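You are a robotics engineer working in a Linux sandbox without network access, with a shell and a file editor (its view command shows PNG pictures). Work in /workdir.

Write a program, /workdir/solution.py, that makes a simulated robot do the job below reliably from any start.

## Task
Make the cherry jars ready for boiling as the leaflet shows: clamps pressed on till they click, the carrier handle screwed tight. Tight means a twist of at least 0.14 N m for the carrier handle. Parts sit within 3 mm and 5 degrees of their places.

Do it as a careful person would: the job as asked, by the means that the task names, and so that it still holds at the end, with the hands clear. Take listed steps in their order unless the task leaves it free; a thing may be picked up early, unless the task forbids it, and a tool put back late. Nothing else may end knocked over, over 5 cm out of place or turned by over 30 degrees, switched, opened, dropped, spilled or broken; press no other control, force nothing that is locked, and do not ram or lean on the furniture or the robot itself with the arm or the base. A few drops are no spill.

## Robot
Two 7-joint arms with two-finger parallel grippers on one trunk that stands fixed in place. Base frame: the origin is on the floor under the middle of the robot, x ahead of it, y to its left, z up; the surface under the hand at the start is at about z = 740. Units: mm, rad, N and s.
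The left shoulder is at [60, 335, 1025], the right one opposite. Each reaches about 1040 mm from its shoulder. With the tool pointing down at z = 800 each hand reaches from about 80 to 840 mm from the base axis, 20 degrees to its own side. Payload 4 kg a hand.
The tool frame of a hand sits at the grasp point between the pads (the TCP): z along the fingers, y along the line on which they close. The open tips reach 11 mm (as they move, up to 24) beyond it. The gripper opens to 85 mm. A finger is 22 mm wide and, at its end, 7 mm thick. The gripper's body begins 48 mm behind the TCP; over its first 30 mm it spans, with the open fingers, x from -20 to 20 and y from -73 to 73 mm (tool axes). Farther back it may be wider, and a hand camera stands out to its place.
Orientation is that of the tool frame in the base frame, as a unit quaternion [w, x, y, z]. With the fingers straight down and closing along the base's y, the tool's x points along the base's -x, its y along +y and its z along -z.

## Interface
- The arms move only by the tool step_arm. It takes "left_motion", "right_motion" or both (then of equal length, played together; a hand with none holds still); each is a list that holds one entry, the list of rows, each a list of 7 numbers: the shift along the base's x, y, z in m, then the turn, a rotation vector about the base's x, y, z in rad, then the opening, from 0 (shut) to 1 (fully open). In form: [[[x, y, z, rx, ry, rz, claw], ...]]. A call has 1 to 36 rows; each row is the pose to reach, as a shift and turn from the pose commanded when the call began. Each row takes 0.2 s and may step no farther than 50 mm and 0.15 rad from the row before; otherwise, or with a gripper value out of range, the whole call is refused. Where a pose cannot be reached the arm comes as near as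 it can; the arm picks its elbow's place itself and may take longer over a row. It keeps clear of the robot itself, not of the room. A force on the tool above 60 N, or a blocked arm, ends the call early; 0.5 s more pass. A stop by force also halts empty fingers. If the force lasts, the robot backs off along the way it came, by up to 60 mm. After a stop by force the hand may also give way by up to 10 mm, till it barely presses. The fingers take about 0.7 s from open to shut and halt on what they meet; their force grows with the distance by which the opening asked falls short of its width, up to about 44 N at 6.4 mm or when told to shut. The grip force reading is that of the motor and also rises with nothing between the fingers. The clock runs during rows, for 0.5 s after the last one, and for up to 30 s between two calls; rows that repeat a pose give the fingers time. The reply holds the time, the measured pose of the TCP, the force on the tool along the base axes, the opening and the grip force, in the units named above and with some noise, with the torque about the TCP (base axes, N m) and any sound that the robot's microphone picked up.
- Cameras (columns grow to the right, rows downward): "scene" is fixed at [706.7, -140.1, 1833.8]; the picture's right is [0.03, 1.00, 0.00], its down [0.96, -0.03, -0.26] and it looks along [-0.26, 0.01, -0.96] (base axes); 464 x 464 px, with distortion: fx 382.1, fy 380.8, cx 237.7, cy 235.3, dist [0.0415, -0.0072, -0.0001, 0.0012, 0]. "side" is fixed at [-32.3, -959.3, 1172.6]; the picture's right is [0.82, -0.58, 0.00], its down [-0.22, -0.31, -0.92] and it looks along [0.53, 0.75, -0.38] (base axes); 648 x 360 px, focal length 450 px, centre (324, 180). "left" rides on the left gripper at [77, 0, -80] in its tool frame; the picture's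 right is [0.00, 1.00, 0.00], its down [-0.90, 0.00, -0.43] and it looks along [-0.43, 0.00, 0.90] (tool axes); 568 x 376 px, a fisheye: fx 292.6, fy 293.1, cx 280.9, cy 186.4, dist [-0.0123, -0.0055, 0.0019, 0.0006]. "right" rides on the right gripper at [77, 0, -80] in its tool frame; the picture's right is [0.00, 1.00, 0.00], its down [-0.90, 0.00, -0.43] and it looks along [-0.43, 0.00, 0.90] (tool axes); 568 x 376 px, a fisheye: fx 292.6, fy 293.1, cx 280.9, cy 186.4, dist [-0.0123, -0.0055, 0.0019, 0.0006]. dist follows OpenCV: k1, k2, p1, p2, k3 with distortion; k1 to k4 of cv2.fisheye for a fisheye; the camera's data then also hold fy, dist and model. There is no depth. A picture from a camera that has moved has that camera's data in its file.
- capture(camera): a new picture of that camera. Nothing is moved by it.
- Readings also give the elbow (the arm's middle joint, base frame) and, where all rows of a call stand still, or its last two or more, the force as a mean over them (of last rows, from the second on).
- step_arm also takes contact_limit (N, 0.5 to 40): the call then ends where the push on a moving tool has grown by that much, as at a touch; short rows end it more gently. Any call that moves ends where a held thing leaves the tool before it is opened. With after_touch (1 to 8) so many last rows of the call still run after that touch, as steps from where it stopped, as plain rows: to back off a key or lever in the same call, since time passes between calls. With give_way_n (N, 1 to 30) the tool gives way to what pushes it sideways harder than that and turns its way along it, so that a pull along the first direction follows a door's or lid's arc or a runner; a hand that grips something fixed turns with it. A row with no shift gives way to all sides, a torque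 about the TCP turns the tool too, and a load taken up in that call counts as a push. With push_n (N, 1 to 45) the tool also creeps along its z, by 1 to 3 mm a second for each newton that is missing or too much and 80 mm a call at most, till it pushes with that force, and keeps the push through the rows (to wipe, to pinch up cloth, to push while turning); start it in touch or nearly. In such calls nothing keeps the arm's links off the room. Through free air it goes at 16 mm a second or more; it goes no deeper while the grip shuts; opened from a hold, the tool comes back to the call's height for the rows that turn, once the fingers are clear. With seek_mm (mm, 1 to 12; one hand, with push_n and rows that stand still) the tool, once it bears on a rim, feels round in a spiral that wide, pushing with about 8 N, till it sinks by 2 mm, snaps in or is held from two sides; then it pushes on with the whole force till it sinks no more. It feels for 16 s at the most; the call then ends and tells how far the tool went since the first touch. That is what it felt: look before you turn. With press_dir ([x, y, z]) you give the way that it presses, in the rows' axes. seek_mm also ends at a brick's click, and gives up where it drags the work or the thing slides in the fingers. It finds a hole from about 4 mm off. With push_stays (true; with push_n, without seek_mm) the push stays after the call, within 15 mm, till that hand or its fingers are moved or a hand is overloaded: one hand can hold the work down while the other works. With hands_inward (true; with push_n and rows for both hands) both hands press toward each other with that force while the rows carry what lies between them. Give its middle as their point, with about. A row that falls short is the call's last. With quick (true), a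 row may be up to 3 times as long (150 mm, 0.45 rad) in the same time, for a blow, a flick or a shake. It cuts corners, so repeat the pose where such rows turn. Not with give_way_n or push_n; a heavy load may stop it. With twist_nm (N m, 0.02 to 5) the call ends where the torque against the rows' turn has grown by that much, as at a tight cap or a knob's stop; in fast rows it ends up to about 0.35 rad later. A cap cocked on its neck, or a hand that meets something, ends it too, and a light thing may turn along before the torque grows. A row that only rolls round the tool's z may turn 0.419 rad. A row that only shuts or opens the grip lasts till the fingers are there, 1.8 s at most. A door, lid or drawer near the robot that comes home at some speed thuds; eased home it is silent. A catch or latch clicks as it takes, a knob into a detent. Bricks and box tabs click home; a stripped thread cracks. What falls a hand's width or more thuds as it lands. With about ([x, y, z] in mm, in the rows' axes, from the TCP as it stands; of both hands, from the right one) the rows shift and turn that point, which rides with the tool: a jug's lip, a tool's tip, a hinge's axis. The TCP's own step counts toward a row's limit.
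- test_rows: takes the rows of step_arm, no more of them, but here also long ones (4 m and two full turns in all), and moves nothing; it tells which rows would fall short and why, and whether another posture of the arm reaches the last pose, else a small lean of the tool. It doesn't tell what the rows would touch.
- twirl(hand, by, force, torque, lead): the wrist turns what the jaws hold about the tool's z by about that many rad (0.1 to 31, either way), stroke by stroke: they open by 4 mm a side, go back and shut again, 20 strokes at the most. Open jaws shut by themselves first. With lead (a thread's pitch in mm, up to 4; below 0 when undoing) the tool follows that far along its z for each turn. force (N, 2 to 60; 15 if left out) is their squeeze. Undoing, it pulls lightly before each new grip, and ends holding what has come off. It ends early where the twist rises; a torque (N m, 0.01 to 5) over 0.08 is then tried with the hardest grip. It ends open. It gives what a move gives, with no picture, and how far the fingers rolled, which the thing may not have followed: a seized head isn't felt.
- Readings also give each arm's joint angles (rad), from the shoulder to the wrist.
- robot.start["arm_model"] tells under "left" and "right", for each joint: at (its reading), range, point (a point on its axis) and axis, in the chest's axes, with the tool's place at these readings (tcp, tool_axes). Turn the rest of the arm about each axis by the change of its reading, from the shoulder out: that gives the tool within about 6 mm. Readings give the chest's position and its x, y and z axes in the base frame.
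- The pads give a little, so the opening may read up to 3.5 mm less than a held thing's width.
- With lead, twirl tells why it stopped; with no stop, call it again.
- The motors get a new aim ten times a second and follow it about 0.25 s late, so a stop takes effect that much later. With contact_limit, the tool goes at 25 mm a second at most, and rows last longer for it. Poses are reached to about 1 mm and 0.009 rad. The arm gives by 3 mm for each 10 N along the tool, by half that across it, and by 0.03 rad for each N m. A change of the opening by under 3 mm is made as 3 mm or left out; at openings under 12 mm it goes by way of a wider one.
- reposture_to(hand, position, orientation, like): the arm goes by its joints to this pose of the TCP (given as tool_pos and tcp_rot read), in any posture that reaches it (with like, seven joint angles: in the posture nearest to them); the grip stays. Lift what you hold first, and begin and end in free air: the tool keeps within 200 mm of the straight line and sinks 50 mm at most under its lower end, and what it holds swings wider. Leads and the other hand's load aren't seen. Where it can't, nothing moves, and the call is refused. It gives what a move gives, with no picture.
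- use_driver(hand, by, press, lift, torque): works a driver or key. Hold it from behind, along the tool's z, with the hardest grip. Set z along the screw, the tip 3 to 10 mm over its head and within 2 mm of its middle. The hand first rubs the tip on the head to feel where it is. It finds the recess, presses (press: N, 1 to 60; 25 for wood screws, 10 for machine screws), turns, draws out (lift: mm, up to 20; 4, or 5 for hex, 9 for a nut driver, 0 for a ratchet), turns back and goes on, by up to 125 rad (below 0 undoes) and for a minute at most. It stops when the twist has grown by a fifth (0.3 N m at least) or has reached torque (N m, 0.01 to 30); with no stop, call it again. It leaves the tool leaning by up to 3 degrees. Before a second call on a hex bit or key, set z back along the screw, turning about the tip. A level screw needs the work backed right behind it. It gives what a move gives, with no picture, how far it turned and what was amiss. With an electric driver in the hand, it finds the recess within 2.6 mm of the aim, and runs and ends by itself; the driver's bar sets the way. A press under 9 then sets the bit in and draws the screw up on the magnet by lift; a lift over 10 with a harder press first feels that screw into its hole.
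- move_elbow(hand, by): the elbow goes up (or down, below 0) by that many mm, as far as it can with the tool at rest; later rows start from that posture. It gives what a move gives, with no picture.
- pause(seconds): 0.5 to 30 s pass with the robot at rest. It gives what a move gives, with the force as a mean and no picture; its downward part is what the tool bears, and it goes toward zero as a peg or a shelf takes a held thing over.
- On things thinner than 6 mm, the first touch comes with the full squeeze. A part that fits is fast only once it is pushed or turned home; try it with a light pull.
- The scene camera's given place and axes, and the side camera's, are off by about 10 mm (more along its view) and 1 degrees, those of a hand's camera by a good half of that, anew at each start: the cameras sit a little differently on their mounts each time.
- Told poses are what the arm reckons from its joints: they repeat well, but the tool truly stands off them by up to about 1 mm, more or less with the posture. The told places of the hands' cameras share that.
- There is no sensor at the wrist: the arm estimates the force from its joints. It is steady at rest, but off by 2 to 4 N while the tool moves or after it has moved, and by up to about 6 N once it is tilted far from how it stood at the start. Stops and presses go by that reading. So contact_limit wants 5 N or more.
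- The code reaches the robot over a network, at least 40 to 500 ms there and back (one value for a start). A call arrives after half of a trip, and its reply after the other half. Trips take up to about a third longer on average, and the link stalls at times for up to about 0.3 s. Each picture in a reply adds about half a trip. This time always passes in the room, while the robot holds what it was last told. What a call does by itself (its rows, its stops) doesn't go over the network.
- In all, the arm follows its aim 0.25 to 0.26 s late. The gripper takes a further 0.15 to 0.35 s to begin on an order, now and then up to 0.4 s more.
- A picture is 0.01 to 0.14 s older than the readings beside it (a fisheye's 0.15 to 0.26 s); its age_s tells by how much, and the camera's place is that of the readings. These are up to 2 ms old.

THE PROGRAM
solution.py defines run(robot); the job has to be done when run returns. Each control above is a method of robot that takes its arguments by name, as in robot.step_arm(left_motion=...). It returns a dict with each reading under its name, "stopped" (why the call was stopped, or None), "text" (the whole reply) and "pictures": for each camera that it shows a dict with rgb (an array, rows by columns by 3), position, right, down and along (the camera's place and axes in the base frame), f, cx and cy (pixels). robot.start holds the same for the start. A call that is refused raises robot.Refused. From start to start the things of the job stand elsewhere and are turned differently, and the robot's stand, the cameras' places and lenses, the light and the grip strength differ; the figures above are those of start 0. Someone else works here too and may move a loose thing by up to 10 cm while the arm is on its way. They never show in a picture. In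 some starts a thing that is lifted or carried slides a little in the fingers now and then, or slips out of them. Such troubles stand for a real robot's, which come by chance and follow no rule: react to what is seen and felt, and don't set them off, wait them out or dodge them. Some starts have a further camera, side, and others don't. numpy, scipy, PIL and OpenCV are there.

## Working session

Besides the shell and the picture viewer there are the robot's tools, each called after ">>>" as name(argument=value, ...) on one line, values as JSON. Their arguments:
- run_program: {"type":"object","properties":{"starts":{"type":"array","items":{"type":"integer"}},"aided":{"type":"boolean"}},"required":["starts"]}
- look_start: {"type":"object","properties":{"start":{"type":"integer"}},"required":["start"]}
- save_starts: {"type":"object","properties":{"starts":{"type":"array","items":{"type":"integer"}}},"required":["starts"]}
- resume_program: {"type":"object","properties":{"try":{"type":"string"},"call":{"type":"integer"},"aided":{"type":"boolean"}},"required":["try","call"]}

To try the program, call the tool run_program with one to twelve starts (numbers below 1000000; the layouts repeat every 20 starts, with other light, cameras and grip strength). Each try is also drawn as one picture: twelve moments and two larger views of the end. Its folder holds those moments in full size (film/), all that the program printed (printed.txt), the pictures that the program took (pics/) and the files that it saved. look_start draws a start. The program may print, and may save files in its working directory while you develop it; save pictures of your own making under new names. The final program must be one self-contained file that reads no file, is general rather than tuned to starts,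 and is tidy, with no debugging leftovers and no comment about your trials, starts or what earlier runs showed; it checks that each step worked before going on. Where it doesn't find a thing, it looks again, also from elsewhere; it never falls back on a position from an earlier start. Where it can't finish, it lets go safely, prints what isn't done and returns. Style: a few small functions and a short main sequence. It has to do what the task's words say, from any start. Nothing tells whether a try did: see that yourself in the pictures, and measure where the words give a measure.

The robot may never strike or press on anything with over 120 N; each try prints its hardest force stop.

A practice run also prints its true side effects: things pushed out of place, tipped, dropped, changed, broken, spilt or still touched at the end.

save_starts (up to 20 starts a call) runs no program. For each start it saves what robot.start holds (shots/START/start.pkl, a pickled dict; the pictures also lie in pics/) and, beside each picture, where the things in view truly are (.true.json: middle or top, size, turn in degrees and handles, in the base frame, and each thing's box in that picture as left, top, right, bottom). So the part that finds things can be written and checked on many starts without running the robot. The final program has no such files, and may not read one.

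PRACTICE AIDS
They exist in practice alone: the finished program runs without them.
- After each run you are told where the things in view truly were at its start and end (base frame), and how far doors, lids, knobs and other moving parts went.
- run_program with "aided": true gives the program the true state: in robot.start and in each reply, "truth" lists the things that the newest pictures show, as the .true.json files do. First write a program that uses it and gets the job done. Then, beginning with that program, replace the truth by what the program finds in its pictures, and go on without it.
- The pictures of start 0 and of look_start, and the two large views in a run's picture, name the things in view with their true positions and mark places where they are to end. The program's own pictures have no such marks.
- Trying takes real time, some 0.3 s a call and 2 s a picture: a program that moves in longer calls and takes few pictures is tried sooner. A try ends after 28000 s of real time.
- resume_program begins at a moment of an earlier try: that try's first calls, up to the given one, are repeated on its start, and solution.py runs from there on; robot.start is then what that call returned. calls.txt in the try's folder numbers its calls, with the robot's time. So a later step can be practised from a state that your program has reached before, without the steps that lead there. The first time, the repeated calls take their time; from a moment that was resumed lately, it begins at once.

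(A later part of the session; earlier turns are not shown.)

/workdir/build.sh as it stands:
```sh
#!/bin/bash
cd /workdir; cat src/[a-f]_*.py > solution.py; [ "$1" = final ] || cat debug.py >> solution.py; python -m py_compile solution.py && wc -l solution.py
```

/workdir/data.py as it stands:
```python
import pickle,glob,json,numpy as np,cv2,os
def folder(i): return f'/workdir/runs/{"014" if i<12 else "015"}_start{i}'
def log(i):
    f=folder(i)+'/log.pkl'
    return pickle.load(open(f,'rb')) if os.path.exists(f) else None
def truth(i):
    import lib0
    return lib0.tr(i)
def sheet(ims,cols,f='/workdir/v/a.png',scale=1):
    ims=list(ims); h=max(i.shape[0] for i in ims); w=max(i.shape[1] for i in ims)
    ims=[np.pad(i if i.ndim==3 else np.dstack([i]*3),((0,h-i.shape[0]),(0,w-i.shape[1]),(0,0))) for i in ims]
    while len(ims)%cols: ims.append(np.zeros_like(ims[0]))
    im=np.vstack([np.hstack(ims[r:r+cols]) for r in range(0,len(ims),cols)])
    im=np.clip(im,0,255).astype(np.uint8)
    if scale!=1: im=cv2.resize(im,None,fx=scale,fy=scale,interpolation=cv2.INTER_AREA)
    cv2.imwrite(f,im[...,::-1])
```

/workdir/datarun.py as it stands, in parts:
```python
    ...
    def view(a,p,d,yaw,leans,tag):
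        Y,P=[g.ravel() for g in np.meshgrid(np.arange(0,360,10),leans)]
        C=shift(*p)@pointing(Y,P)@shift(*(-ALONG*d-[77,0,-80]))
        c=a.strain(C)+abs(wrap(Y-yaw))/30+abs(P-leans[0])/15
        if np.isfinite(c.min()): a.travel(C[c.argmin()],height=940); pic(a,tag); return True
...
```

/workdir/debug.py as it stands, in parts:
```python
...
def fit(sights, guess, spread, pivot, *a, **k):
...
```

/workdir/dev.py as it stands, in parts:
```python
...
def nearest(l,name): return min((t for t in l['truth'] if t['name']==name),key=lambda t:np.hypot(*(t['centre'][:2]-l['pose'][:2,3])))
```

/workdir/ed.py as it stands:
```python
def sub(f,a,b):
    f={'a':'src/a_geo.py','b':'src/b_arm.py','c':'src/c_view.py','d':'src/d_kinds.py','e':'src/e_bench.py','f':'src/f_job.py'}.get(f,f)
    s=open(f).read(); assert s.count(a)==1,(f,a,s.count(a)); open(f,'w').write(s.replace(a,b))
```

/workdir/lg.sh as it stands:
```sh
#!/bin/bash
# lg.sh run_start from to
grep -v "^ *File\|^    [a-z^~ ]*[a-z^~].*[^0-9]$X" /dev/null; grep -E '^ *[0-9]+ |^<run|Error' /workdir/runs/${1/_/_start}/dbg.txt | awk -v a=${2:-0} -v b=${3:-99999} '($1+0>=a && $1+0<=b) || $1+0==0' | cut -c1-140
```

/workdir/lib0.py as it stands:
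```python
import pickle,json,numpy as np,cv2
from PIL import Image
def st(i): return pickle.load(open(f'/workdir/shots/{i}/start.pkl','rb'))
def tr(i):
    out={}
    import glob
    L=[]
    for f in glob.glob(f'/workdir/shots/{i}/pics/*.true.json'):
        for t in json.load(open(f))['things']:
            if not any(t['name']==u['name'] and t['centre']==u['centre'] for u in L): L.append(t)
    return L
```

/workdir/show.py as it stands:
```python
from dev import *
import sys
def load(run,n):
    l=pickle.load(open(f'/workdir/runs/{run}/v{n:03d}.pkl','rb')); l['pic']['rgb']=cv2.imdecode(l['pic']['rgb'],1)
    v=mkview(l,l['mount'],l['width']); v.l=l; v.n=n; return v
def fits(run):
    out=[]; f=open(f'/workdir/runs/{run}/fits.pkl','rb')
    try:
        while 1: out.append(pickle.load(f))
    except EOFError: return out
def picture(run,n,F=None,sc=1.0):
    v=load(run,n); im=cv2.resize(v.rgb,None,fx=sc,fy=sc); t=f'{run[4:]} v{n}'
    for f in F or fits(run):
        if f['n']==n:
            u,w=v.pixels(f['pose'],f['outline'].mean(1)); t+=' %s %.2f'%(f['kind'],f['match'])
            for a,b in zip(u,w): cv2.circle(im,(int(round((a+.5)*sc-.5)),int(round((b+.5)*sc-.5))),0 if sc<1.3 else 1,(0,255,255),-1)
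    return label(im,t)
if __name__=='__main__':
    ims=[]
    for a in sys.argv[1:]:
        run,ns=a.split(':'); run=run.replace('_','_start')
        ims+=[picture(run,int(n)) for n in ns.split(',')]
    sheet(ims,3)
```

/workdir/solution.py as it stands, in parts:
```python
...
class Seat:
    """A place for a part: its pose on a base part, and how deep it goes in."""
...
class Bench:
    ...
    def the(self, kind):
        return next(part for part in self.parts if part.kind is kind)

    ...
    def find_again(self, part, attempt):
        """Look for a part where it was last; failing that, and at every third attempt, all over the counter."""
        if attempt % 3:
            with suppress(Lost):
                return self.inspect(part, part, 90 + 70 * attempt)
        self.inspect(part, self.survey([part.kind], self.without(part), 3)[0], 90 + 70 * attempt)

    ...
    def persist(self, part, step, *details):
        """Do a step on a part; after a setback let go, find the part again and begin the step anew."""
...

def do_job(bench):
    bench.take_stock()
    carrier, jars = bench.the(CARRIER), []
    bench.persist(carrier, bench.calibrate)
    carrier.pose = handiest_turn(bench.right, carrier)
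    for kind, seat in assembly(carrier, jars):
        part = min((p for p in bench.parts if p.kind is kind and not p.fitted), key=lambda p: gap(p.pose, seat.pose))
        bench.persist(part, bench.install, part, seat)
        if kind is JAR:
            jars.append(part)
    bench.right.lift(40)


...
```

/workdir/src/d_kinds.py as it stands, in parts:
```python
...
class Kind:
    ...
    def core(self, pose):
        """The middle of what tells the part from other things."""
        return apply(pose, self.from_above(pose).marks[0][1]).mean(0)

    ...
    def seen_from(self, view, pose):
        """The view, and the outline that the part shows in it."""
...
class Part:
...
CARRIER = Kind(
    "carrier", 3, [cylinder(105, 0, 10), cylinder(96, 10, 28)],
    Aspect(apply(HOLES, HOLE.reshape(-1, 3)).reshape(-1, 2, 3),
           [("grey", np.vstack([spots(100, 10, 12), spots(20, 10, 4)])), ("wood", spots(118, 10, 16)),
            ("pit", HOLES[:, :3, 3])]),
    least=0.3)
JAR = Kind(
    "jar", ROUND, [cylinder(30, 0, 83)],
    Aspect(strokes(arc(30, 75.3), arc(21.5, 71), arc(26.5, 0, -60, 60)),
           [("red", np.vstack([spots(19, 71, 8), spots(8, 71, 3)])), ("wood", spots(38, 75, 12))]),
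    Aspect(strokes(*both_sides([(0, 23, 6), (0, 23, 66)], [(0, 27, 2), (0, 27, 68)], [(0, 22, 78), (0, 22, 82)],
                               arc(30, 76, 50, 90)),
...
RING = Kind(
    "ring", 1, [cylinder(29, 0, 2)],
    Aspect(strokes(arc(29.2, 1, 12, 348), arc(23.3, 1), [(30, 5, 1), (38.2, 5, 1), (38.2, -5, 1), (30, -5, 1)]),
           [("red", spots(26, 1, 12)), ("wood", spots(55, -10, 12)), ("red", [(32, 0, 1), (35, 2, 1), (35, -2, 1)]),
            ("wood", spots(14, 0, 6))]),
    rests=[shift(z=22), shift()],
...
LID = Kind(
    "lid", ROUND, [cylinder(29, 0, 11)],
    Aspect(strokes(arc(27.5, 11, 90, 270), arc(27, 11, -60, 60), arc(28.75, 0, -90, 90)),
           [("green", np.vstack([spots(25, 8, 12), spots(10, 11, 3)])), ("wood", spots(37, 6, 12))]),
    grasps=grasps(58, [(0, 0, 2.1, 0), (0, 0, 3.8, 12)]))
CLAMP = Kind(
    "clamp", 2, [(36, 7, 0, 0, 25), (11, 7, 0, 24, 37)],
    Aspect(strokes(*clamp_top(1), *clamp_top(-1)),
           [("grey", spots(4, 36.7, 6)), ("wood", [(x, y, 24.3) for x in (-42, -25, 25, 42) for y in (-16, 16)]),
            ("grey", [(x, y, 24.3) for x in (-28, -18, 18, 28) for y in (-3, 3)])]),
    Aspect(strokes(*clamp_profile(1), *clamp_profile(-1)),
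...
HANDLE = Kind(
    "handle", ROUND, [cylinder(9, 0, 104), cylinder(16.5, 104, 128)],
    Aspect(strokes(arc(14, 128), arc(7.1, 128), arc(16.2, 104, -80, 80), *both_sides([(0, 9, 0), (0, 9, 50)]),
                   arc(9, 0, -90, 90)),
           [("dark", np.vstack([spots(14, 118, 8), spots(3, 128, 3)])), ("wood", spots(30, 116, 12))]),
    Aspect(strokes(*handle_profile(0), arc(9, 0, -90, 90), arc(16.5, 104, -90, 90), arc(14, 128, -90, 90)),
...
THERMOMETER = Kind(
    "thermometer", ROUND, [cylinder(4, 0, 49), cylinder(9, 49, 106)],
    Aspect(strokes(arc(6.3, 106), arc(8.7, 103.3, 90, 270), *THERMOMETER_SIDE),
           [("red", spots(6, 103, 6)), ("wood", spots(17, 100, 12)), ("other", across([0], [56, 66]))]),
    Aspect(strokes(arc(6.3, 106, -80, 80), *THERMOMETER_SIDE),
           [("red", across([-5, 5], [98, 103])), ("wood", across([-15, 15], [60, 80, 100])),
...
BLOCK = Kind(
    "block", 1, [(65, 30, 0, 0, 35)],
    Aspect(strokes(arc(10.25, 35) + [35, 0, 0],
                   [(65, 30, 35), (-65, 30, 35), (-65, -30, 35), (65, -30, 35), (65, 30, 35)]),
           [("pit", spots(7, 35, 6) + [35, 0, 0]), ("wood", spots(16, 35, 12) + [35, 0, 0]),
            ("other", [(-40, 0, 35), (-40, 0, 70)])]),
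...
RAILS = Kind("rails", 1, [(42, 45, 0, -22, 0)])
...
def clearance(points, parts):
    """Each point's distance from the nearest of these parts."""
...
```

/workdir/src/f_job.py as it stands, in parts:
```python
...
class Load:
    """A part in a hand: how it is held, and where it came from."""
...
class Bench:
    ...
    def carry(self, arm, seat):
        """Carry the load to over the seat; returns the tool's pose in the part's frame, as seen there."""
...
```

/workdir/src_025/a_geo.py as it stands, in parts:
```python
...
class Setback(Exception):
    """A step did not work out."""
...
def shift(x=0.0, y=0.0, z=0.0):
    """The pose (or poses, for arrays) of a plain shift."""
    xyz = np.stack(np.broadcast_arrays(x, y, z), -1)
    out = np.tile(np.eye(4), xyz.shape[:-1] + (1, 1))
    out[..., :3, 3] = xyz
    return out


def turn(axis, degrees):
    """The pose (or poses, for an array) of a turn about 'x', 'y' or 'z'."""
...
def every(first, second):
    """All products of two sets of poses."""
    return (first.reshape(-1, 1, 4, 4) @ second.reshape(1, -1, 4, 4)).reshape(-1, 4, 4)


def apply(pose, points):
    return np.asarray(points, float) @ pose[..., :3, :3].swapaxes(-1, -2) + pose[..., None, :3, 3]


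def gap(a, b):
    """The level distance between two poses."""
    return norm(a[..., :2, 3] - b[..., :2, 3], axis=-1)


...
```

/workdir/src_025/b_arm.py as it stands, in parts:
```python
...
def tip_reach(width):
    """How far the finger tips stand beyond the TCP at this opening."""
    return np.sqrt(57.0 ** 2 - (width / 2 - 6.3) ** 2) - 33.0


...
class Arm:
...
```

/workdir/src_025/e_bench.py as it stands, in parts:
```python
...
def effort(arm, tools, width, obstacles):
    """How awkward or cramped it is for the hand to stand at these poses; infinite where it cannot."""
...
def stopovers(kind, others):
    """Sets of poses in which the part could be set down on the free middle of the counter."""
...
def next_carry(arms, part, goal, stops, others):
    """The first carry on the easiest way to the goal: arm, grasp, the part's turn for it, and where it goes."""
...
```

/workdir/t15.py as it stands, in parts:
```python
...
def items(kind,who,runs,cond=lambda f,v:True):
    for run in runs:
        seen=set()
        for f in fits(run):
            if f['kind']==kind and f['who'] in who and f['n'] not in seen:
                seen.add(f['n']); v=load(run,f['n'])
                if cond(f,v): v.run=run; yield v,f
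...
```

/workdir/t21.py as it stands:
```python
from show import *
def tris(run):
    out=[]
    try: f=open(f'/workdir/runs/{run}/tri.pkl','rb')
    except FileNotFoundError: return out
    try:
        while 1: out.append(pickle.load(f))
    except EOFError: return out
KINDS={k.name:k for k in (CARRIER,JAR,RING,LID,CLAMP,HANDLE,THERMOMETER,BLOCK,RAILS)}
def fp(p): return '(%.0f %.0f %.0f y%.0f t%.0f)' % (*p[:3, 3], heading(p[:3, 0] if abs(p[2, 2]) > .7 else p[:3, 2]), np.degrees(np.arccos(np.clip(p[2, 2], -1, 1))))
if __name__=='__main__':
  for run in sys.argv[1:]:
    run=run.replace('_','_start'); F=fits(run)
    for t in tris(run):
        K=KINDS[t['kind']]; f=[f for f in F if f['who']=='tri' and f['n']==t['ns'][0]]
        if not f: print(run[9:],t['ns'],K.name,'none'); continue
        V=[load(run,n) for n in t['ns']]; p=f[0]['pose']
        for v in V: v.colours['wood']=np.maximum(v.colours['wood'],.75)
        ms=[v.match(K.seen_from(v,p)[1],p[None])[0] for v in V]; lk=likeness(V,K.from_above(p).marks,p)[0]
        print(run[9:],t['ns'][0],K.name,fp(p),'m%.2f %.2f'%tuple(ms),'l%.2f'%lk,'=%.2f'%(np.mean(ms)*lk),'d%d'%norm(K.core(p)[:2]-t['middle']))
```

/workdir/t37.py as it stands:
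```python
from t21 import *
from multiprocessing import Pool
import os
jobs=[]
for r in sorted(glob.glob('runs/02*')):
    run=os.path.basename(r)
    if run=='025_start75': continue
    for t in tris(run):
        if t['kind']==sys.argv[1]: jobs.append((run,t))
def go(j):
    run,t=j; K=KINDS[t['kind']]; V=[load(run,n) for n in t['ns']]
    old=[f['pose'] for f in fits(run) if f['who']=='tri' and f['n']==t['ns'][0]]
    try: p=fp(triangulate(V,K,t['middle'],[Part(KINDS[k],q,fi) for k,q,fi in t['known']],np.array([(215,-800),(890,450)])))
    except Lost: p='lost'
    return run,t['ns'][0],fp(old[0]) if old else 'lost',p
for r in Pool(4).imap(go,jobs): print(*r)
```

View /workdir/v/a.png

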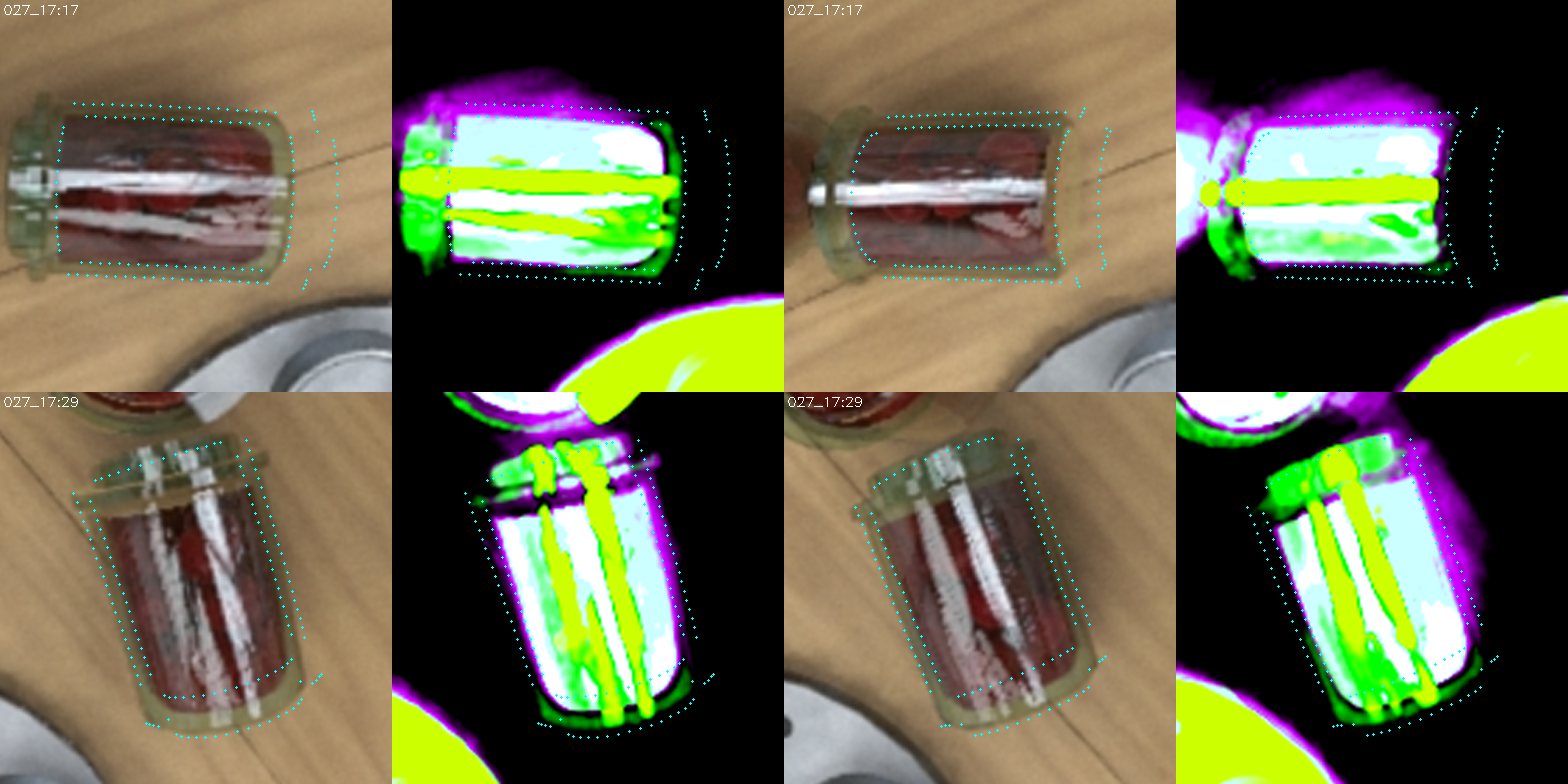

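```bash
cd /workdir; python - <<'EOF'
from ed import sub
sub('c','0.8 * np.maximum(dark, grey)),','0.7 * np.maximum(dark, 1 - wood)),')
EOF
sed -i "s/    if run=='025_start75': continue/    if run in ('025_start75','026_start75'): continue/; s/Pool(4)/Pool(2)/" t37.py; time OMP_NUM_THREADS=1 python t37.py jar
```

```text
020_start1 17 lost (591 5 767 y65 t88)
020_start1 19 (506 -81 784 y-54 t113) lost
020_start1 21 (590 9 767 y64 t88) (590 9 767 y64 t88)
020_start1 34 (386 202 740 y8 t0) (386 202 740 y8 t0)
020_start1 41 (467 -64 750 y12 t0) (467 -64 750 y12 t0)
020_start11 27 (602 134 767 y22 t88) (602 134 767 y22 t88)
020_start11 29 (602 135 767 y23 t88) (602 135 767 y23 t88)
020_start11 31 (599 132 767 y24 t88) (599 132 767 y24 t88)
020_start12 22 (568 -204 767 y-26 t88) (568 -204 767 y-26 t88)
020_start12 24 (568 -205 767 y-26 t88) (568 -205 767 y-26 t88)
020_start12 26 (567 -204 767 y-27 t88) (567 -204 767 y-27 t88)
020_start13 27 (388 -138 771 y162 t92) (387 -138 767 y162 t88)
020_start13 29 (388 -138 767 y162 t88) (388 -138 767 y162 t88)
020_start13 31 (387 -138 767 y163 t88) (387 -138 767 y163 t88)
020_start16 17 (403 -114 767 y98 t88) (403 -114 767 y98 t88)
020_start3 17 (589 -299 767 y-145 t88) (591 -100 767 y38 t88)
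020_start3 20 (584 -310 767 y-148 t96) lost
020_start3 22 (570 -310 767 y-145 t88) lost
020_start5 17 (486 -147 777 y-138 t88) lost
020_start5 20 (421 -231 767 y-46 t88) (302 -15 777 y-64 t88)
020_start5 23 (406 -234 767 y-38 t88) lost
020_start9 27 (521 144 767 y-30 t88) (521 144 767 y-30 t88)
021_start37 22 (655 -218 767 y-162 t88) (656 -218 767 y-162 t88)
024_start48 25 (563 -196 740 y0 t0) (563 -196 740 y0 t0)
024_start52 21 (331 112 740 y0 t0) (331 112 740 y0 t0)
025_start68 20 (557 -195 740 y12 t0) (557 -195 740 y12 t0)
025_start69 25 (713 -3 740 y12 t0) (713 -3 740 y12 t0)
025_start70 33 (718 -71 740 y8 t0) (718 -71 740 y8 t0)
027_start10 26 (600 -212 750 y0 t0) (600 -212 750 y0 t0)
027_start14 16 (633 33 740 y8 t0) (633 33 740 y8 t0)
027_start14 20 (541 -49 767 y89 t88) (541 -49 767 y89 t88)
027_start16 30 (552 -35 767 y-154 t88) (551 -35 767 y-154 t88)
027_start17 17 lost (616 -261 767 y67 t88)
027_start17 27 lost (616 -262 767 y67 t88)
027_start17 29 lost (617 -261 767 y67 t88)
027_start17 39 (396 -207 760 y12 t73) (617 -261 767 y67 t88)
027_start17 50 lost (616 -263 767 y67 t88)
027_start17 52 (465 -327 754 y154 t77) (465 -327 754 y154 t77)
027_start2 30 lost lost
027_start2 40 (640 -204 767 y-15 t88) (641 -204 767 y-15 t88)
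027_start4 27 (459 -165 750 y12 t0) (459 -165 750 y12 t0)
027_start7 30 lost lost
027_start7 40 (316 -214 767 y68 t88) (316 -214 767 y68 t88)
real	3m30.422s
user	6m11.073s
sys	0m27.289s
```

```bash
cd /workdir; for f in runs/0{18,19,21,22,23,24,25}*/dbg.txt; do awk -v f=$f '/install/{k=$3; sub(/\(.*/,"",k)} /left the tool/&&/SETBACK/{s=k} s&&/ tri /{print f,s,$5,$6,$7,$8,$9; s=""}' $f; done | sed 's/runs.//; s/.dbg.txt//' | sort -k2,2 -s | column -c 200; ls runs | cut -c1-3 | sort | uniq -c | tr '\n' ' '; grep -h "tri ring" runs/02*/dbg.txt | wc -l
```

```text
      1 002       1 004       1 005       1 006       1 007       1 008       1 009       1 010       1 011       1 012       2 013      12 014       9 015       4 016       6 017       8 018       2 019       8 020       8 021       1 022       8 023      12 024      12 025       1 026       8 027 34bash: column: command not found
```

```bash
cd /workdir; for f in runs/0{18,19,20,21,22,23,24,25,27}*/dbg.txt; do awk -v f=$f '/install/{k=$3; sub(/\(.*/,"",k)} /left the tool/&&/SETBACK/{s=k} s&&/ tri /{print f,s,$5,$6,$7,$8,$9; s=""}' $f; done | sed 's/runs.//; s/.dbg.txt//' | sort -k2,2 -s | paste - - ; echo; for f in runs/02[07]*/dbg.txt; do awk -v f=$f '/DROP ring/{s=1} s&&/ tri /{print f,$5,$6,$7,$8,$9; s=""}' $f; done | sed 's/runs.//; s/.dbg.txt//' | paste - -
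```

```text
025_start75 clamp (372.6 148.5 740.0 y116 t0)	027_start4 clamp (544.4 194.0 777.0 y168 t180)
023_start60 handle (776.5 -401.5 748.8 y134 t86)	024_start47 handle (468.5 -37.0 748.8 y169 t86)
024_start47 handle (455.0 -13.7 748.8 y-36 t86)	025_start72 handle (428.2 -165.3 748.8 y-31 t86)
027_start10 handle (615.8 -80.4 748.8 y112 t86)	027_start10 handle (604.3 23.4 748.8 y127 t86)
021_start37 jar (655.5 -218.3 767.0 y-162 t88)	024_start48 jar (563.2 -196.4 740.0 y0 t0)
025_start69 jar (713.2 -2.7 740.0 y12 t0)	025_start70 jar (717.7 -71.3 740.0 y8 t0)
024_start47 lid (524.7 30.5 740.0 y12 t0)	027_start4 lid (456.9 -53.8 740.0 y12 t0)
020_start16 ring (575.3 -426.1 751.8 y-90 t27)	025_start71 ring (410.0 -422.2 746.5 y93 t9)

020_start1 (360.2 -192.4 750.7 y62 t18)	020_start12 (532.8 -376.5 740.0 y-60 t0)
020_start13 (323.2 -320.3 759.0 y-171 t19)	020_start16 (493.6 -205.9 760.0 y-84 t22)
020_start9 (490.5 -336.6 748.9 y-136 t16)	027_start10 (522.3 -578.3 762.0 y167 t0)
027_start14 (482.3 -173.6 759.7 y-155 t20)	027_start16 (523.6 -167.9 830.6 y127 t9)
027_start17 (395.7 -359.4 748.1 y-121 t9)	027_start2 (448.2 -377.7 740.0 y-139 t0)
027_start4 (363.3 -534.7 762.0 y-161 t0)	027_start6 (470.8 -222.1 750.0 y-145 t0)
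027_start7 (509.5 -436.9 740.0 y169 t0)	
```

```bash
cd /workdir; ./lg.sh 027_17 535 702 | cut -c1-120 | grep -v "let_go\|find_again\|install\|unw"; grep -E "^ *(55[5-9]|56[0-3]|58[0-5]) right" runs/027_start17/joints.txt; python show.py 027_17:69,71,72,73,75,76; python - <<'EOF'
import pickle,numpy as np,collections
R=pickle.load(open('/tmp/t38.pkl','rb')); D=collections.defaultdict(list)
for run,n,k,o in R: D[k].append(round(float(o[0][0]),2))
for k in D: print(k,sorted(D[k])[:6])
EOF
```

```text
   0 survey   
 535 DROP ring (408.4 -360.6 868.0 y-107 t0)
 535 SETBACK forced drop
 547   v69,70 tri ring (395.7 -359.4 748.1 y-121 t9) m0.76
 547 take right ring(395.7 -359.4 748.1 y-121 t9)  
 556   v71 look ring (396.3 -360.1 748.1 y-122 t9) m0.84 d [ 0.5 -0.8  0. ] [ 0.   0.  -1.1]
 558   v72 look ring (396.3 -359.9 748.1 y-122 t9) m0.81 d [0.1 0.2 0. ] [-0.  0. -0.]
 561    ! right (371.8 -397.9 765.3 y58 t9) w27.8 [-1.  0.  3.] row 8 (right hand): touch
 563 SETBACK the fingers did not close on the ring
 572   v73,74 tri ring (395.8 -359.3 749.4 y-123 t10) m0.63
 572 take right ring(395.8 -359.3 749.4 y-123 t10)  
 579   v75 look ring (396.0 -359.8 749.4 y-123 t10) m0.79 d [ 0.2 -0.5  0. ] [0.  0.  0.1]
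 581   v76 look ring (396.0 -359.9 749.4 y-123 t10) m0.73 d [-0.  -0.1  0. ] [-0. -0. -0.]
 583    ! right (371.7 -398.6 765.2 y57 t10) w26.6 [-1. -1.  4.] row 8 (right hand): touch
 585 SETBACK the fingers did not close on the ring
 588 survey   
 635    ring (390.5 -355.7 740.0 y-115 t0)
 646   v85,86 tri ring (395.5 -359.6 747.2 y-123 t9) m0.75
 646 take right ring(395.5 -359.6 747.2 y-123 t9)  
 654   v87 look ring (395.7 -360.3 747.2 y-123 t9) m0.84 d [ 0.2 -0.7  0. ] [-0.  -0.   0.6]
 656   v88 look ring (395.6 -360.1 747.2 y-122 t9) m0.85 d [-0.   0.1 -0. ] [ 0.  -0.   0.4]
 658    ! right (372.3 -398.6 765.2 y58 t9) w26.6 [1. 0. 2.] row 7 (right hand): touch
 660 SETBACK the fingers did not close on the ring
 684   v89,90 tri ring (396.5 -359.5 747.6 y-123 t8) m0.79
 684 take right ring(396.5 -359.5 747.6 y-123 t8)  
 696   v91 look ring (396.8 -360.9 747.6 y-123 t8) m0.84 d [ 0.2 -1.3  0. ] [0.  0.  0.3]
 697   v92 look ring (397.0 -360.4 747.6 y-123 t8) m0.83 d [0.2 0.5 0. ] [ 0.  -0.  -0.6]
 700    ! right (372.7 -397.9 765.6 y57 t9) w26.3 [-0. -1.  3.] row 8 (right hand): touch
 702 SETBACK the fingers did not close on the ring
 702 GAVE UP ring
 555 right (372.9 -396.9 905.8 y59 t9) [-27.  12.  -8. 124. -11.  42.  86.] w27.8 [ 1. -1.  3.]
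 556 right (372.4 -396.7 807.2 y59 t9) [-28.  26.  -9. 131. -13.  21.  90.] w27.8 [ 0. -1.  3.]
 558 right (372.7 -396.7 789.6 y58 t9) [-28.  30. -10. 132. -13.  17.  90.] w27.8 [-0. -0.  3.]
 561 right (371.8 -397.9 765.3 y58 t9) [-29.  34. -11. 133. -13.  11.  91.] w27.8 [-1.  0.  3.]
 563 right (372.7 -398.3 765.5 y58 t9) [-29.  34. -11. 133. -13.  11.  91.] w0.0 [-0. -1.  2.]
 581 right (372.5 -397.2 789.2 y57 t10) [-28.  30.  -8. 132. -21.  19.  98.] w26.6 [-1. -0.  3.]
 583 right (371.7 -398.6 765.2 y57 t10) [-30.  34. -10. 132. -21.  13. 100.] w26.6 [-1. -1.  4.]
 585 right (371.6 -398.6 765.2 y57 t10) [-30.  34. -10. 132. -21.  13. 100.] w0.0 [ 0. -1.  2.]
jar [0.22, 0.22, 0.23, 0.23, 0.24, 0.25]
ring [0.42, 0.54, 0.54, 0.54, 0.56, 0.56]
lid [0.39, 0.4, 0.41, 0.42, 0.42, 0.43]
clamp [0.19, 0.22, 0.22, 0.23, 0.24, 0.25]
handle [0.22, 0.22, 0.26, 0.28, 0.29, 0.31]
thermometer [0.32, 0.33, 0.35, 0.37, 0.37, 0.38]
```

View /workdir/v/a.png

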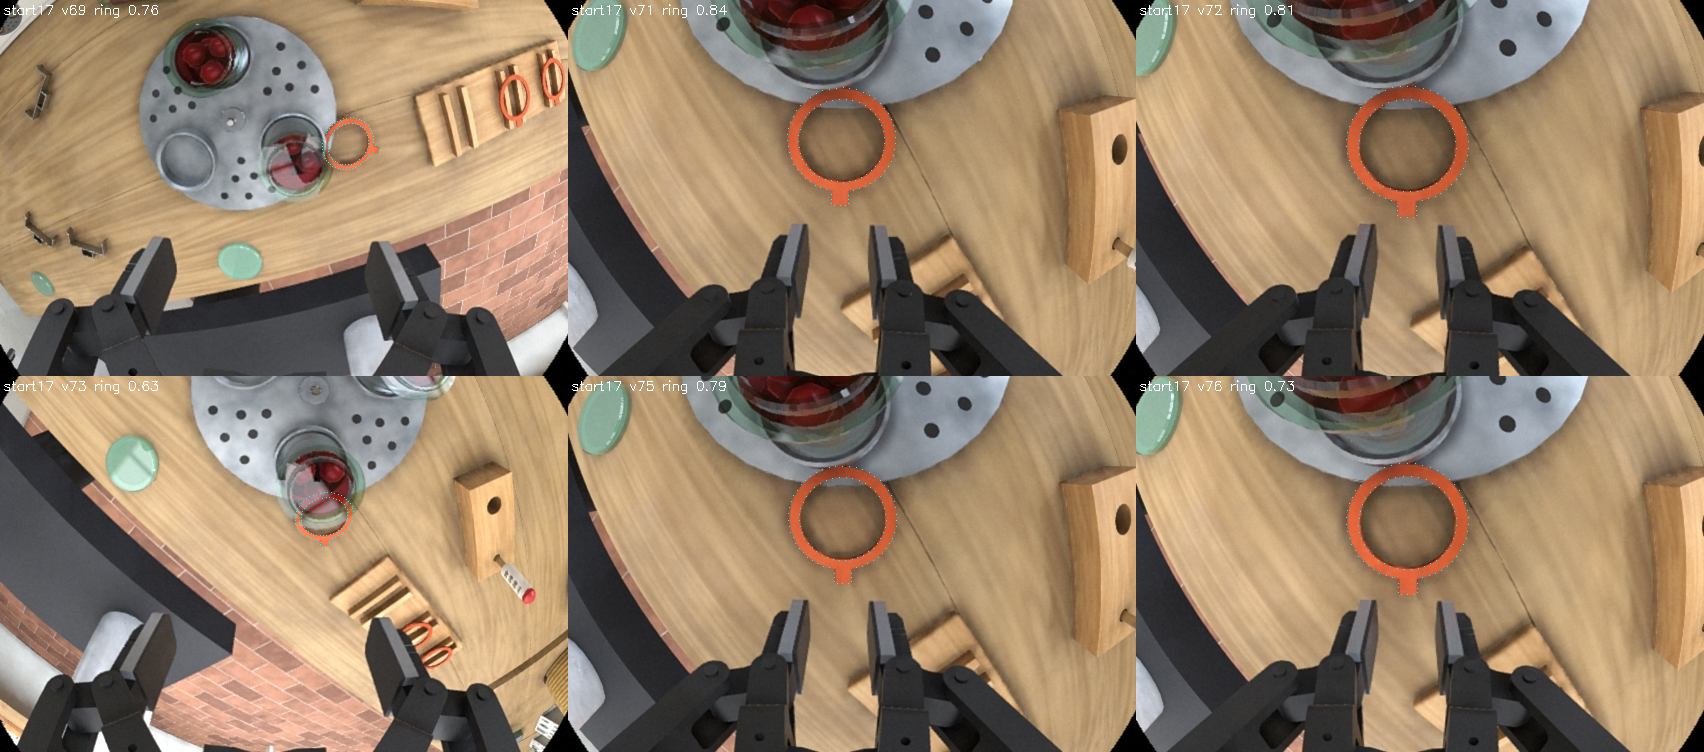

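```bash
cd /workdir; python - <<'EOF'
from ed import sub
sub('b','self.blocked = []       # grasps on the way to which the hand met something','self.failed = []        # tool poses at which a grasp came to nothing')
sub('e','for pose in arm.blocked:','for pose in arm.failed:')
sub('f','''        tool = part.pose @ grasp
        touched''','''        tool = part.pose @ grasp
        arm.failed.append(tool)
        touched''')
sub('f','''            arm.blocked.append(tool)
''','')
sub('f','''        arm.load = Load(part, grasp @''','''        arm.failed.pop()
        arm.load = Load(part, grasp @''')
sub('e','''def holds(arm, kind, poses, obstacles):
    """By pose and grasp: the least effort of holding the part there, and the part's turn that gives it."""
    if len(poses) == 1:
        below = kind.core(poses[0]) - np.outer(np.arange(0, 100, 5), [0, 0, 1])
        obstacles = [part for part in obstacles if clearance(below, [part]).min() > 0]
''','''def pinches(tools, rails):
    """Whether the fingers, shutting at these poses, would catch a rail between their tips."""
    tips = apply(tools, [(x, y, tip_reach(0)) for x in (-9, 0, 9) for y in (-6, 0, 6)])
    x, y, z = np.moveaxis(apply(inv(rails.pose), tips), -1, 0)
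    return ((abs(x) < 39) & (abs(abs(y) - 12.6) < 4.5) & (z < 0)).any(1)


def holds(arm, kind, poses, obstacles):
    """By pose and grasp: the least effort of holding the part there, and the part's turn that gives it."""
    rails = [part for part in obstacles if part.kind is RAILS and gap(part.pose, poses[0]) < 90]
    if len(poses) == 1:
        below = kind.core(poses[0]) - np.outer(np.arange(0, 100, 5), [0, 0, 1])
        obstacles = [part for part in obstacles if clearance(below, [part]).min() > 0]
''')
sub('e','''    costs = [effort(arm, every(turned, grasp @ shift(z=-kind.slack)), width, obstacles)
             for''','''    costs = [effort(arm, every(turned, grasp @ shift(z=-kind.slack)), width, obstacles)
             + 20 * sum(pinches(every(turned, grasp), pair) for pair in rails)
             for''')
sub('f','''    def without(self, part):''','''    def nearest(self, kind, pose):
        """The nearest part of this kind that is not yet fitted."""
        return min((p for p in self.parts if p.kind is kind and not p.fitted), key=lambda p: gap(p.pose, pose))

    def without(self, part):''')
sub('f','''        part = min((p for p in bench.parts if p.kind is kind and not p.fitted), key=lambda p: gap(p.pose, seat.pose))
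''','''        part = bench.nearest(kind, seat.pose)
''')
sub('f','''        arm = self.right
        hook =''','''        arm = self.right
        self.nearest(RAILS, ring.pose).pose = ring.pose
        hook =''')
sub('f','''        """Carry the load to over the seat; returns the tool's pose in the part's frame, as seen there."""''','''        """Carry the load to over the seat; returns the tool's pose in the part's frame as seen there, and its match."""''')
sub('f','''        held, _ = fit([part.kind.seen_from(view, guess)], guess, [2, 0.7, 3, 0.7, sway, 0.7], view.tool, doubt=0.015)
        return inv(held) @ view.tool
''','''        sights = [part.kind.seen_from(view, guess)]
        held, match = fit(sights, guess, [2, 0.7, 3, 0.7, sway, 0.7], view.tool, doubt=0.015)
        return inv(held) @ view.tool, match
''')
sub('f','''        part, grasp = arm.load.part, self.carry(arm, seat)
        if seat.base.kind:
''','''        part, (grasp, match) = arm.load.part, self.carry(arm, seat)
        if seat.base.kind:
            if match < 0.1:
                raise Setback(f"the {part.kind.name} is not in the hand as it should be")
''')
EOF
awk 'length>120' src/*.py; cat t20.py | head -30
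```

```text
from t10 import *
import collections
def places(c):
    cups=[c@turn('z',a)@shift(64,0,10)@turn('z',-a) for a in (90,210,330)]
    return [(JAR,p) for p in cups]+[(RING,p@shift(z=76)@turn('z',a)) for p,a in zip(cups,(90,-90,-90))]+[(LID,p@shift(z=78)) for p in cups]+[(CLAMP,p@shift(z=68)) for p in cups]+[(HANDLE,c@shift(z=19)),(THERMOMETER,c@shift(z=90))]
def route(arms,p,g,O):
    out=''; k=p.kind; p=Part(k,p.pose)
    for n in range(5):
        try: arm,(gr,w),a,b=next_carry(arms,p,g,stopovers(k,O),O)
        except Setback: return out+'!!'
        lean=lambda q:round(np.degrees(np.arccos(-(q@gr)[2,2])))
        out+=arm.side[0]+(str(lean(a)) if lean(a)>5 else '')+('' if upright(b) else '_'); p.pose=b
        if gap(b,g)<1: return out
    return out+'??'
if __name__=='__main__':
  rng=np.random.default_rng(1); R=collections.defaultdict(list); want=sys.argv[2].split(',')
  for i in eval(sys.argv[1]):
    rb=types.SimpleNamespace(start=lib0.st(i)); arms=[Arm(rb,'right'),Arm(rb,'left')]; P=world(i); C=P[0]
    fr=CARRIER.alike(C.pose); cs=[sum(finishing(arms[0],k,p,[])[0].min() for k,p in places(c)) for c in fr]; C.pose=fr[np.argmin(cs)]
    for k,g in places(C.pose):
        cand=[p for p in P if p.kind is k and not p.fitted]
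        if not cand: continue
        p=min(cand,key=lambda p:gap(p.pose,g)); O=[q for q in P if q is not p]
        if k.name in want:
          for rep in range(3 if k in (HANDLE,THERMOMETER) else 1):
            rest={JAR:k.rests[-1],THERMOMETER:k.rests[-1],RING:shift()}.get(k,k.rests[0])
            while 1:
                xy=p.pose[:2,3]+rng.random()*(g[:2,3]-p.pose[:2,3])+rng.normal(0,70 if k is JAR else 40,2)
                q=shift(*xy,TABLE)@turn('z',rng.random()*360)@rest; a,b=k.ends(q)
                if xy[0]>230 and xy[0]<760 and clearance(np.linspace(a,b,6),O).min()>k.solids[-1][1]+1: break
```

```bash
cd /workdir; cat > t43.py <<'EOF'
from t10 import *
from t21 import tris,fp
K={k.name:k for k in (CARRIER,JAR,RING,LID,CLAMP,HANDLE,THERMOMETER,BLOCK,RAILS)}
import t21
def case(run,n,pose,seat,rails=None,tries=3):
    t=[t for t in tris(run) if t['ns'][0]==n][0]; O=[Part(K[k],q,f) for k,q,f in t['known']]
    if rails is not None: min((p for p in O if p.kind is RAILS),key=lambda p:gap(p.pose,rails)).pose=rails
    rb=types.SimpleNamespace(start=lib0.st(0)); arms=[Arm(rb,'right'),Arm(rb,'left')]
    for i in range(tries):
        arm,(g,w),a,b=next_carry(arms,Part(RING,pose),seat,stopovers(RING,O),O)
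        print(run,arm.side,w,(g@shift(z=tip_reach(w)))[:3,3].round(),g[:3,2].round(2),fp(b)); arm.failed.append(a@g)
case('027_start10',49,shift(521.8,-577.3,762)@turn('z',168),shift(587.7,-322,826)@turn('z',-66),shift(522.4,-590.3,762)@turn('z',180))
case('027_start10',49,shift(522.4,-590.3,762)@turn('z',180),shift(587.7,-322,826)@turn('z',-66),shift(522.4,-590.3,762)@turn('z',180),1)
case('027_start10',49,shift(509.4,-590.3,762)@turn('z',180),shift(587.7,-322,826)@turn('z',-66),shift(522.4,-590.3,762)@turn('z',180),1)
p=[f['pose'] for f in t21.fits('027_start17') if f['n']==72][0]
case('027_start17',69,p,shift(413,-296,826)@turn('z',-72),None,4)
EOF
OMP_NUM_THREADS=1 python t43.py; grep "install ring" runs/027_start17/dbg.txt | head -2
```

```text
027_start10 right 10 [46.  0. -7.] [ 0.41  0.   -0.91] (588 -322 826 y-66 t0)
027_start10 right 8 [ -0. -26.  -6.] [-0.  0. -1.] (484 -380 740 y60 t0)
027_start10 right 8 [ 18. -18.  -6.] [-0. -0. -1.] (484 -380 740 y-60 t0)
027_start10 right 10 [42.  0. -8.] [ 0.  0. -1.] (588 -322 826 y-66 t0)
027_start10 right 10 [42.  0. -8.] [ 0.  0. -1.] (588 -322 826 y-66 t0)
027_start17 right 10 [42.  0. -8.] [ 0.  0. -1.] (413 -296 826 y-72 t0)
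027_start17 right 8 [18. 18. -6.] [ 0. -0. -1.] (597 -345 740 y-120 t0)
027_start17 right 8 [18. 18. -6.] [ 0. -0. -1.] (597 -345 740 y-60 t0)
027_start17 right 10 [42.  0. -8.] [ 0.  0. -1.] (413 -296 826 y-72 t0)
 510 install ring(385.9 -494.2 762.0 y-173 t0) seat(419.0 -303.5 826.0 y-71 t0)
 547 install ring(395.7 -359.4 748.1 y-121 t9) seat(419.0 -303.5 826.0 y-71 t0)
```

```bash
cd /workdir; python - <<'EOF'
from ed import sub
sub('e','''    tips = apply(tools, [(x, y, tip_reach(0)) for x in (-9, 0, 9) for y in (-6, 0, 6)])
    x, y, z = np.moveaxis(apply(inv(rails.pose), tips), -1, 0)
    return ((abs(x) < 39) & (abs(abs(y) - 12.6) < 4.5) & (z < 0)).any(1)
''','''    between = [(x, y, tip_reach(0) - back) for x in (-11, 0, 11) for y in (-6, 0, 6) for back in (0, 10)]
    x, y, _ = np.moveaxis(apply(inv(rails.pose) @ tools, between), -1, 0)
    return ((abs(x) < 39) & (abs(abs(y) - 12.6) < 4.5)).any(1)
''')
EOF
OMP_NUM_THREADS=1 python t43.py | head -5; sed -n '/^def holds/,/^def finishing/p' src/e_bench.py
```

```text
027_start10 right 8 [ -0. -26.  -6.] [-0.  0. -1.] (484 -380 740 y60 t0)
027_start10 right 8 [ 18. -18.  -6.] [-0. -0. -1.] (484 -380 740 y-60 t0)
027_start10 right 8 [ 18. -18.  -6.] [-0. -0. -1.] (715 -415 740 y-150 t0)
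027_start10 right 10 [42.  0. -8.] [ 0.  0. -1.] (588 -322 826 y-66 t0)
027_start10 right 10 [42.  0. -8.] [ 0.  0. -1.] (588 -322 826 y-66 t0)
def holds(arm, kind, poses, obstacles):
    """By pose and grasp: the least effort of holding the part there, and the part's turn that gives it."""
    rails = [part for part in obstacles if part.kind is RAILS and gap(part.pose, poses[0]) < 90]
    if len(poses) == 1:
        below = kind.core(poses[0]) - np.outer(np.arange(0, 100, 5), [0, 0, 1])
        obstacles = [part for part in obstacles if clearance(below, [part]).min() > 0]
    turned = (kind.alike(poses) if upright(poses[0]) or len(poses) == 1 else poses).reshape(len(poses), -1, 4, 4)
    costs = [effort(arm, every(turned, grasp @ shift(z=-kind.slack)), width, obstacles)
             + 20 * sum(pinches(every(turned, grasp), pair) for pair in rails)
             for grasp, width in kind.grasps + kind.makeshifts]
    costs = np.stack(costs, -1).reshape(len(poses), -1, len(costs))
    return costs.min(1), turned[np.arange(len(poses))[:, None], costs.argmin(1)]


def finishing(arm, kind, pose, obstacles):
```

```bash
cd /workdir; python - <<'EOF'
from ed import sub
sub('e',' and gap(part.pose, poses[0]) < 90]',']')
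EOF
cat > mkres.py <<'EOF'
from t21 import *
run,n,seat,depth=sys.argv[1].replace('_','_start'),int(sys.argv[2]),eval(sys.argv[3]),sys.argv[4]
t=[t for t in tris(run) if t['ns'][0]==n][0]; M={}
for i in range(1,n+1):
    l=pickle.load(open(f'runs/{run}/v{i:03d}.pkl','rb')); M[l['side']]=l['mount']
s='''
def do_job(bench):
    K={k.name:k for k in (CARRIER,JAR,RING,LID,CLAMP,HANDLE,THERMOMETER,BLOCK,RAILS)}
    bench.parts=[Part(K[k],np.array(p),f) for k,p,f in %r]
    for arm in bench.arms: arm.mount,arm.aligned=np.array(%r[arm.side]),True
    bench.area=np.array([(250,-800),(890,450)])
    part=Part(K[%r],shift(*%r,750),drawn=True); bench.parts.append(part)
    %s
    base=bench.the(CARRIER); seat=Seat(base,inv(base.pose)@np.array(%r),%s)
    bench.find_again(part,1)
    bench.persist(part,bench.install,part,seat)
''' % ([(k,p.tolist(),f) for k,p,f in t['known']],{k:v.tolist() for k,v in M.items()},t['kind'],t['middle'].tolist(),' '.join(sys.argv[5:]),seat.tolist(),depth)
open('solution.py','a').write(s)
EOF
./build.sh; python mkres.py 027_10 49 "shift(587.7,-322,826)@turn('z',-66)" 7 "r=shift(522.4,-590.3,762)@turn('z',180); bench.nearest(RAILS,r).pose=r"; python -m py_compile solution.py; grep -n " 38[0-5]\." runs/027_start10/calls.txt;  grep -n " 53[5-9]\.\| 54[0-2]\." runs/027_start17/calls.txt
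```

```text
1285 solution.py
184:184 380.6 s step_arm
185:185 382.1 s step_arm
186:186 385.4 s step_arm
291:291 535.4 s step_arm
292:292 536.8 s step_arm
293:293 538.1 s step_arm
294:294 542.6 s step_arm
```

>>> resume_program(try="027_start10", call=185)

```text
start 10: the program ran to its end; ended at 486 s after 54 calls; force stops 0; side effects: none; picture: runs/028_start10/film.png
truly, at the start (base frame, mm): jar carrier middle [625.0, -271.0, 754.0], turned -97.0 degrees; cherry jar middle [523.0, 217.0, 781.0], turned 137.0 degrees; rubber ring middle [518.0, -501.0, 763.0], turned -90.0 degrees; glass lid middle [565.0, 87.0, 745.0], turned 47.0 degrees; cherry jar middle [718.0, -66.0, 781.0], turned -12.0 degrees; rubber ring middle [518.0, -591.0, 763.0], turned -90.0 degrees; glass lid middle [636.0, 254.0, 745.0], turned -106.0 degrees; cherry jar middle [707.0, 101.0, 781.0], turned -28.0 degrees; rubber ring middle [517.0, -681.0, 763.0], turned -90.0 degrees; glass lid middle [584.0, -49.0, 745.0], turned -142.0 degrees; thermometer middle [661.0, -550.0, 798.0], turned -73.0 degrees; spring clamp middle [454.0, -172.0, 747.0], turned -64.0 degrees; spring clamp middle [423.0, 120.0, 747.0], turned 44.0 degrees; spring clamp middle [445.0, -64.0, 747.0], turned 130.0 degrees; carrier handle middle [854.0, -448.0, 753.0], turned 6.0 degrees; holder block middle [650.0, -512.0, 757.0], turned -73.0 degrees
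truly, at the end (base frame, mm): jar carrier middle [625.0, -271.0, 754.0], turned -97.0 degrees; cherry jar middle [689.0, -279.0, 791.0], turned 74.0 degrees; rubber ring middle [598.0, -208.0, 827.0], turned -157.0 degrees; glass lid middle [565.0, 87.0, 745.0], turned 47.0 degrees; cherry jar middle [601.0, -212.0, 791.0], turned 0.0 degrees; rubber ring middle [590.0, -327.0, 827.0], turned -157.0 degrees; glass lid middle [636.0, 254.0, 745.0], turned -106.0 degrees; cherry jar middle [588.0, -322.0, 791.0], turned 3.0 degrees; rubber ring middle [517.0, -682.0, 763.0], turned -90.0 degrees; glass lid middle [584.0, -49.0, 745.0], turned -142.0 degrees; thermometer middle [661.0, -550.0, 798.0], turned -73.0 degrees; spring clamp middle [454.0, -172.0, 747.0], turned -64.0 degrees; spring clamp middle [423.0, 120.0, 747.0], turned 44.0 degrees; spring clamp middle [445.0, -64.0, 747.0], turned 130.0 degrees; carrier handle middle [854.0, -448.0, 753.0], turned 6.0 degrees; holder block middle [650.0, -512.0, 757.0], turned -73.0 degrees
Setback: the right hand was stopped in row 2 (right hand): the held thing left the tool; the commanded pose is now the measured one.
The jars are ready for boiling.
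```

```bash
cd /workdir; ./lg.sh 028_10 | cut -c1-120; ./build.sh; python mkres.py 027_17 69 "shift(419,-303.5,826)@turn('z',-71)" 7; python -m py_compile solution.py
```

```text
 382 find_again ring(543.8 -493.8 750.0 y0 t0) 
 391   v1,2 tri ring (522.3 -578.4 762.0 y167 t0) m0.71
 391 install ring(522.3 -578.4 762.0 y167 t0) seat(587.7 -322.0 826.0 y-66 t0)
 391 take right ring(522.3 -578.4 762.0 y167 t0)  
 399   v3 look ring (522.0 -577.8 762.0 y165 t0) m0.67 d [-0.2  0.6  0. ] [ 0.   0.  -1.8]
 401   v4 look ring (522.3 -577.7 762.0 y165 t0) m0.62 d [0.3 0.2 0. ] [ 0.   0.  -0.5]
 404    ! right (529.5 -552.7 784.9 y-15 t0) w25.2 [-0.  1.  2.] row 8 (right hand): touch
 406    ! right (529.6 -552.7 784.9 y-15 t0) w0.0 [0. 0. 1.] row 2 (right hand): the held thing left the tool
 406 SETBACK the right hand was stopped in row 2 (right hand): the held thing left the tool; the commanded pose is now t
 406 let_go
 409 find_again ring(522.3 -577.7 762.0 y165 t0) 
 418   v5,6 tri ring (523.3 -571.7 760.1 y164 t24) m0.74
 418 install ring(523.3 -571.7 760.1 y164 t24) seat(587.7 -322.0 826.0 y-66 t0)
 418 take right ring(523.3 -571.7 760.1 y164 t24)  
 428   v7 look ring (522.8 -573.1 760.1 y162 t24) m0.70 d [-0.5 -1.3  0. ] [-0.  -0.  -1.1]
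 431   v8 look ring (522.7 -573.1 760.1 y162 t24) m0.59 d [-0.1  0.  -0. ] [-0. -0.  0.]
 434    ! right (548.6 -570.3 785.6 y70 t25) w24.9 [-0.  1. -1.] row 8 (right hand): touch
 436   -> True (549.1 -570.3 786.2 y70 t25) w7.6
 436 set_down right seat(484.5 -380.0 740.0 y60 t0)
 441   v9 carry ring (483.4 -380.7 887.4 y60 t2) m0.50 d [ 0.4  1.1 -1.2] [-0.2 -1.6  0.1]
 448    ! right (472.0 -401.3 764.3 y-30 t2) w7.6 [-1. -2.  1.] row 17 (right hand): touch
 448   -> None (472.0 -401.3 764.3 y-30 t2) w7.6
 451 take right ring(484.5 -380.0 740.0 y60 t0)  
 457   v10 look ring (485.6 -380.5 740.0 y62 t0) m0.84 d [ 1.1 -0.5  0. ] [0. 0. 2.]
 459   v11 look ring (485.6 -380.3 740.0 y62 t0) m0.84 d [-0.   0.2  0. ] [ 0.   0.  -0.1]
 463    ! right (505.7 -343.0 763.4 y-118 t0) w27.7 [ 0. -1.  2.] row 8 (right hand): touch
 464   -> True (506.0 -342.9 764.3 y-118 t0) w10.1
 464 set_down right seat(587.7 -322.0 826.0 y-66 t0)
 476   v12 carry ring (587.8 -320.4 867.1 y-66 t1) m0.63 d [0.4 0.2 1.4] [-0.4  1.4 -0.1]
 478   v13 look carrier (624.1 -270.3 740.0 y24 t0) m0.60 d [-0.5  0.   0. ] [0.  0.  0.1]
 482    ! right (604.3 -360.8 851.5 y114 t2) w10.1 [-1. -1.  1.] row 7 (right hand): touch
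 482   -> None (604.3 -360.8 851.5 y114 t2) w10.1
 486   v14 look carrier (624.2 -270.3 740.0 y24 t0) m0.69 d [0.1 0.  0. ] [ 0.   0.  -0.1]
 486   v14 check ring (587.3 -322.1 825.9 y-66 t1) m0.86 d [ 0.2  0.  -0.1] [-0.1 -0.9 -0.1]
 486 cpu 14.360491441
1285 solution.py
```

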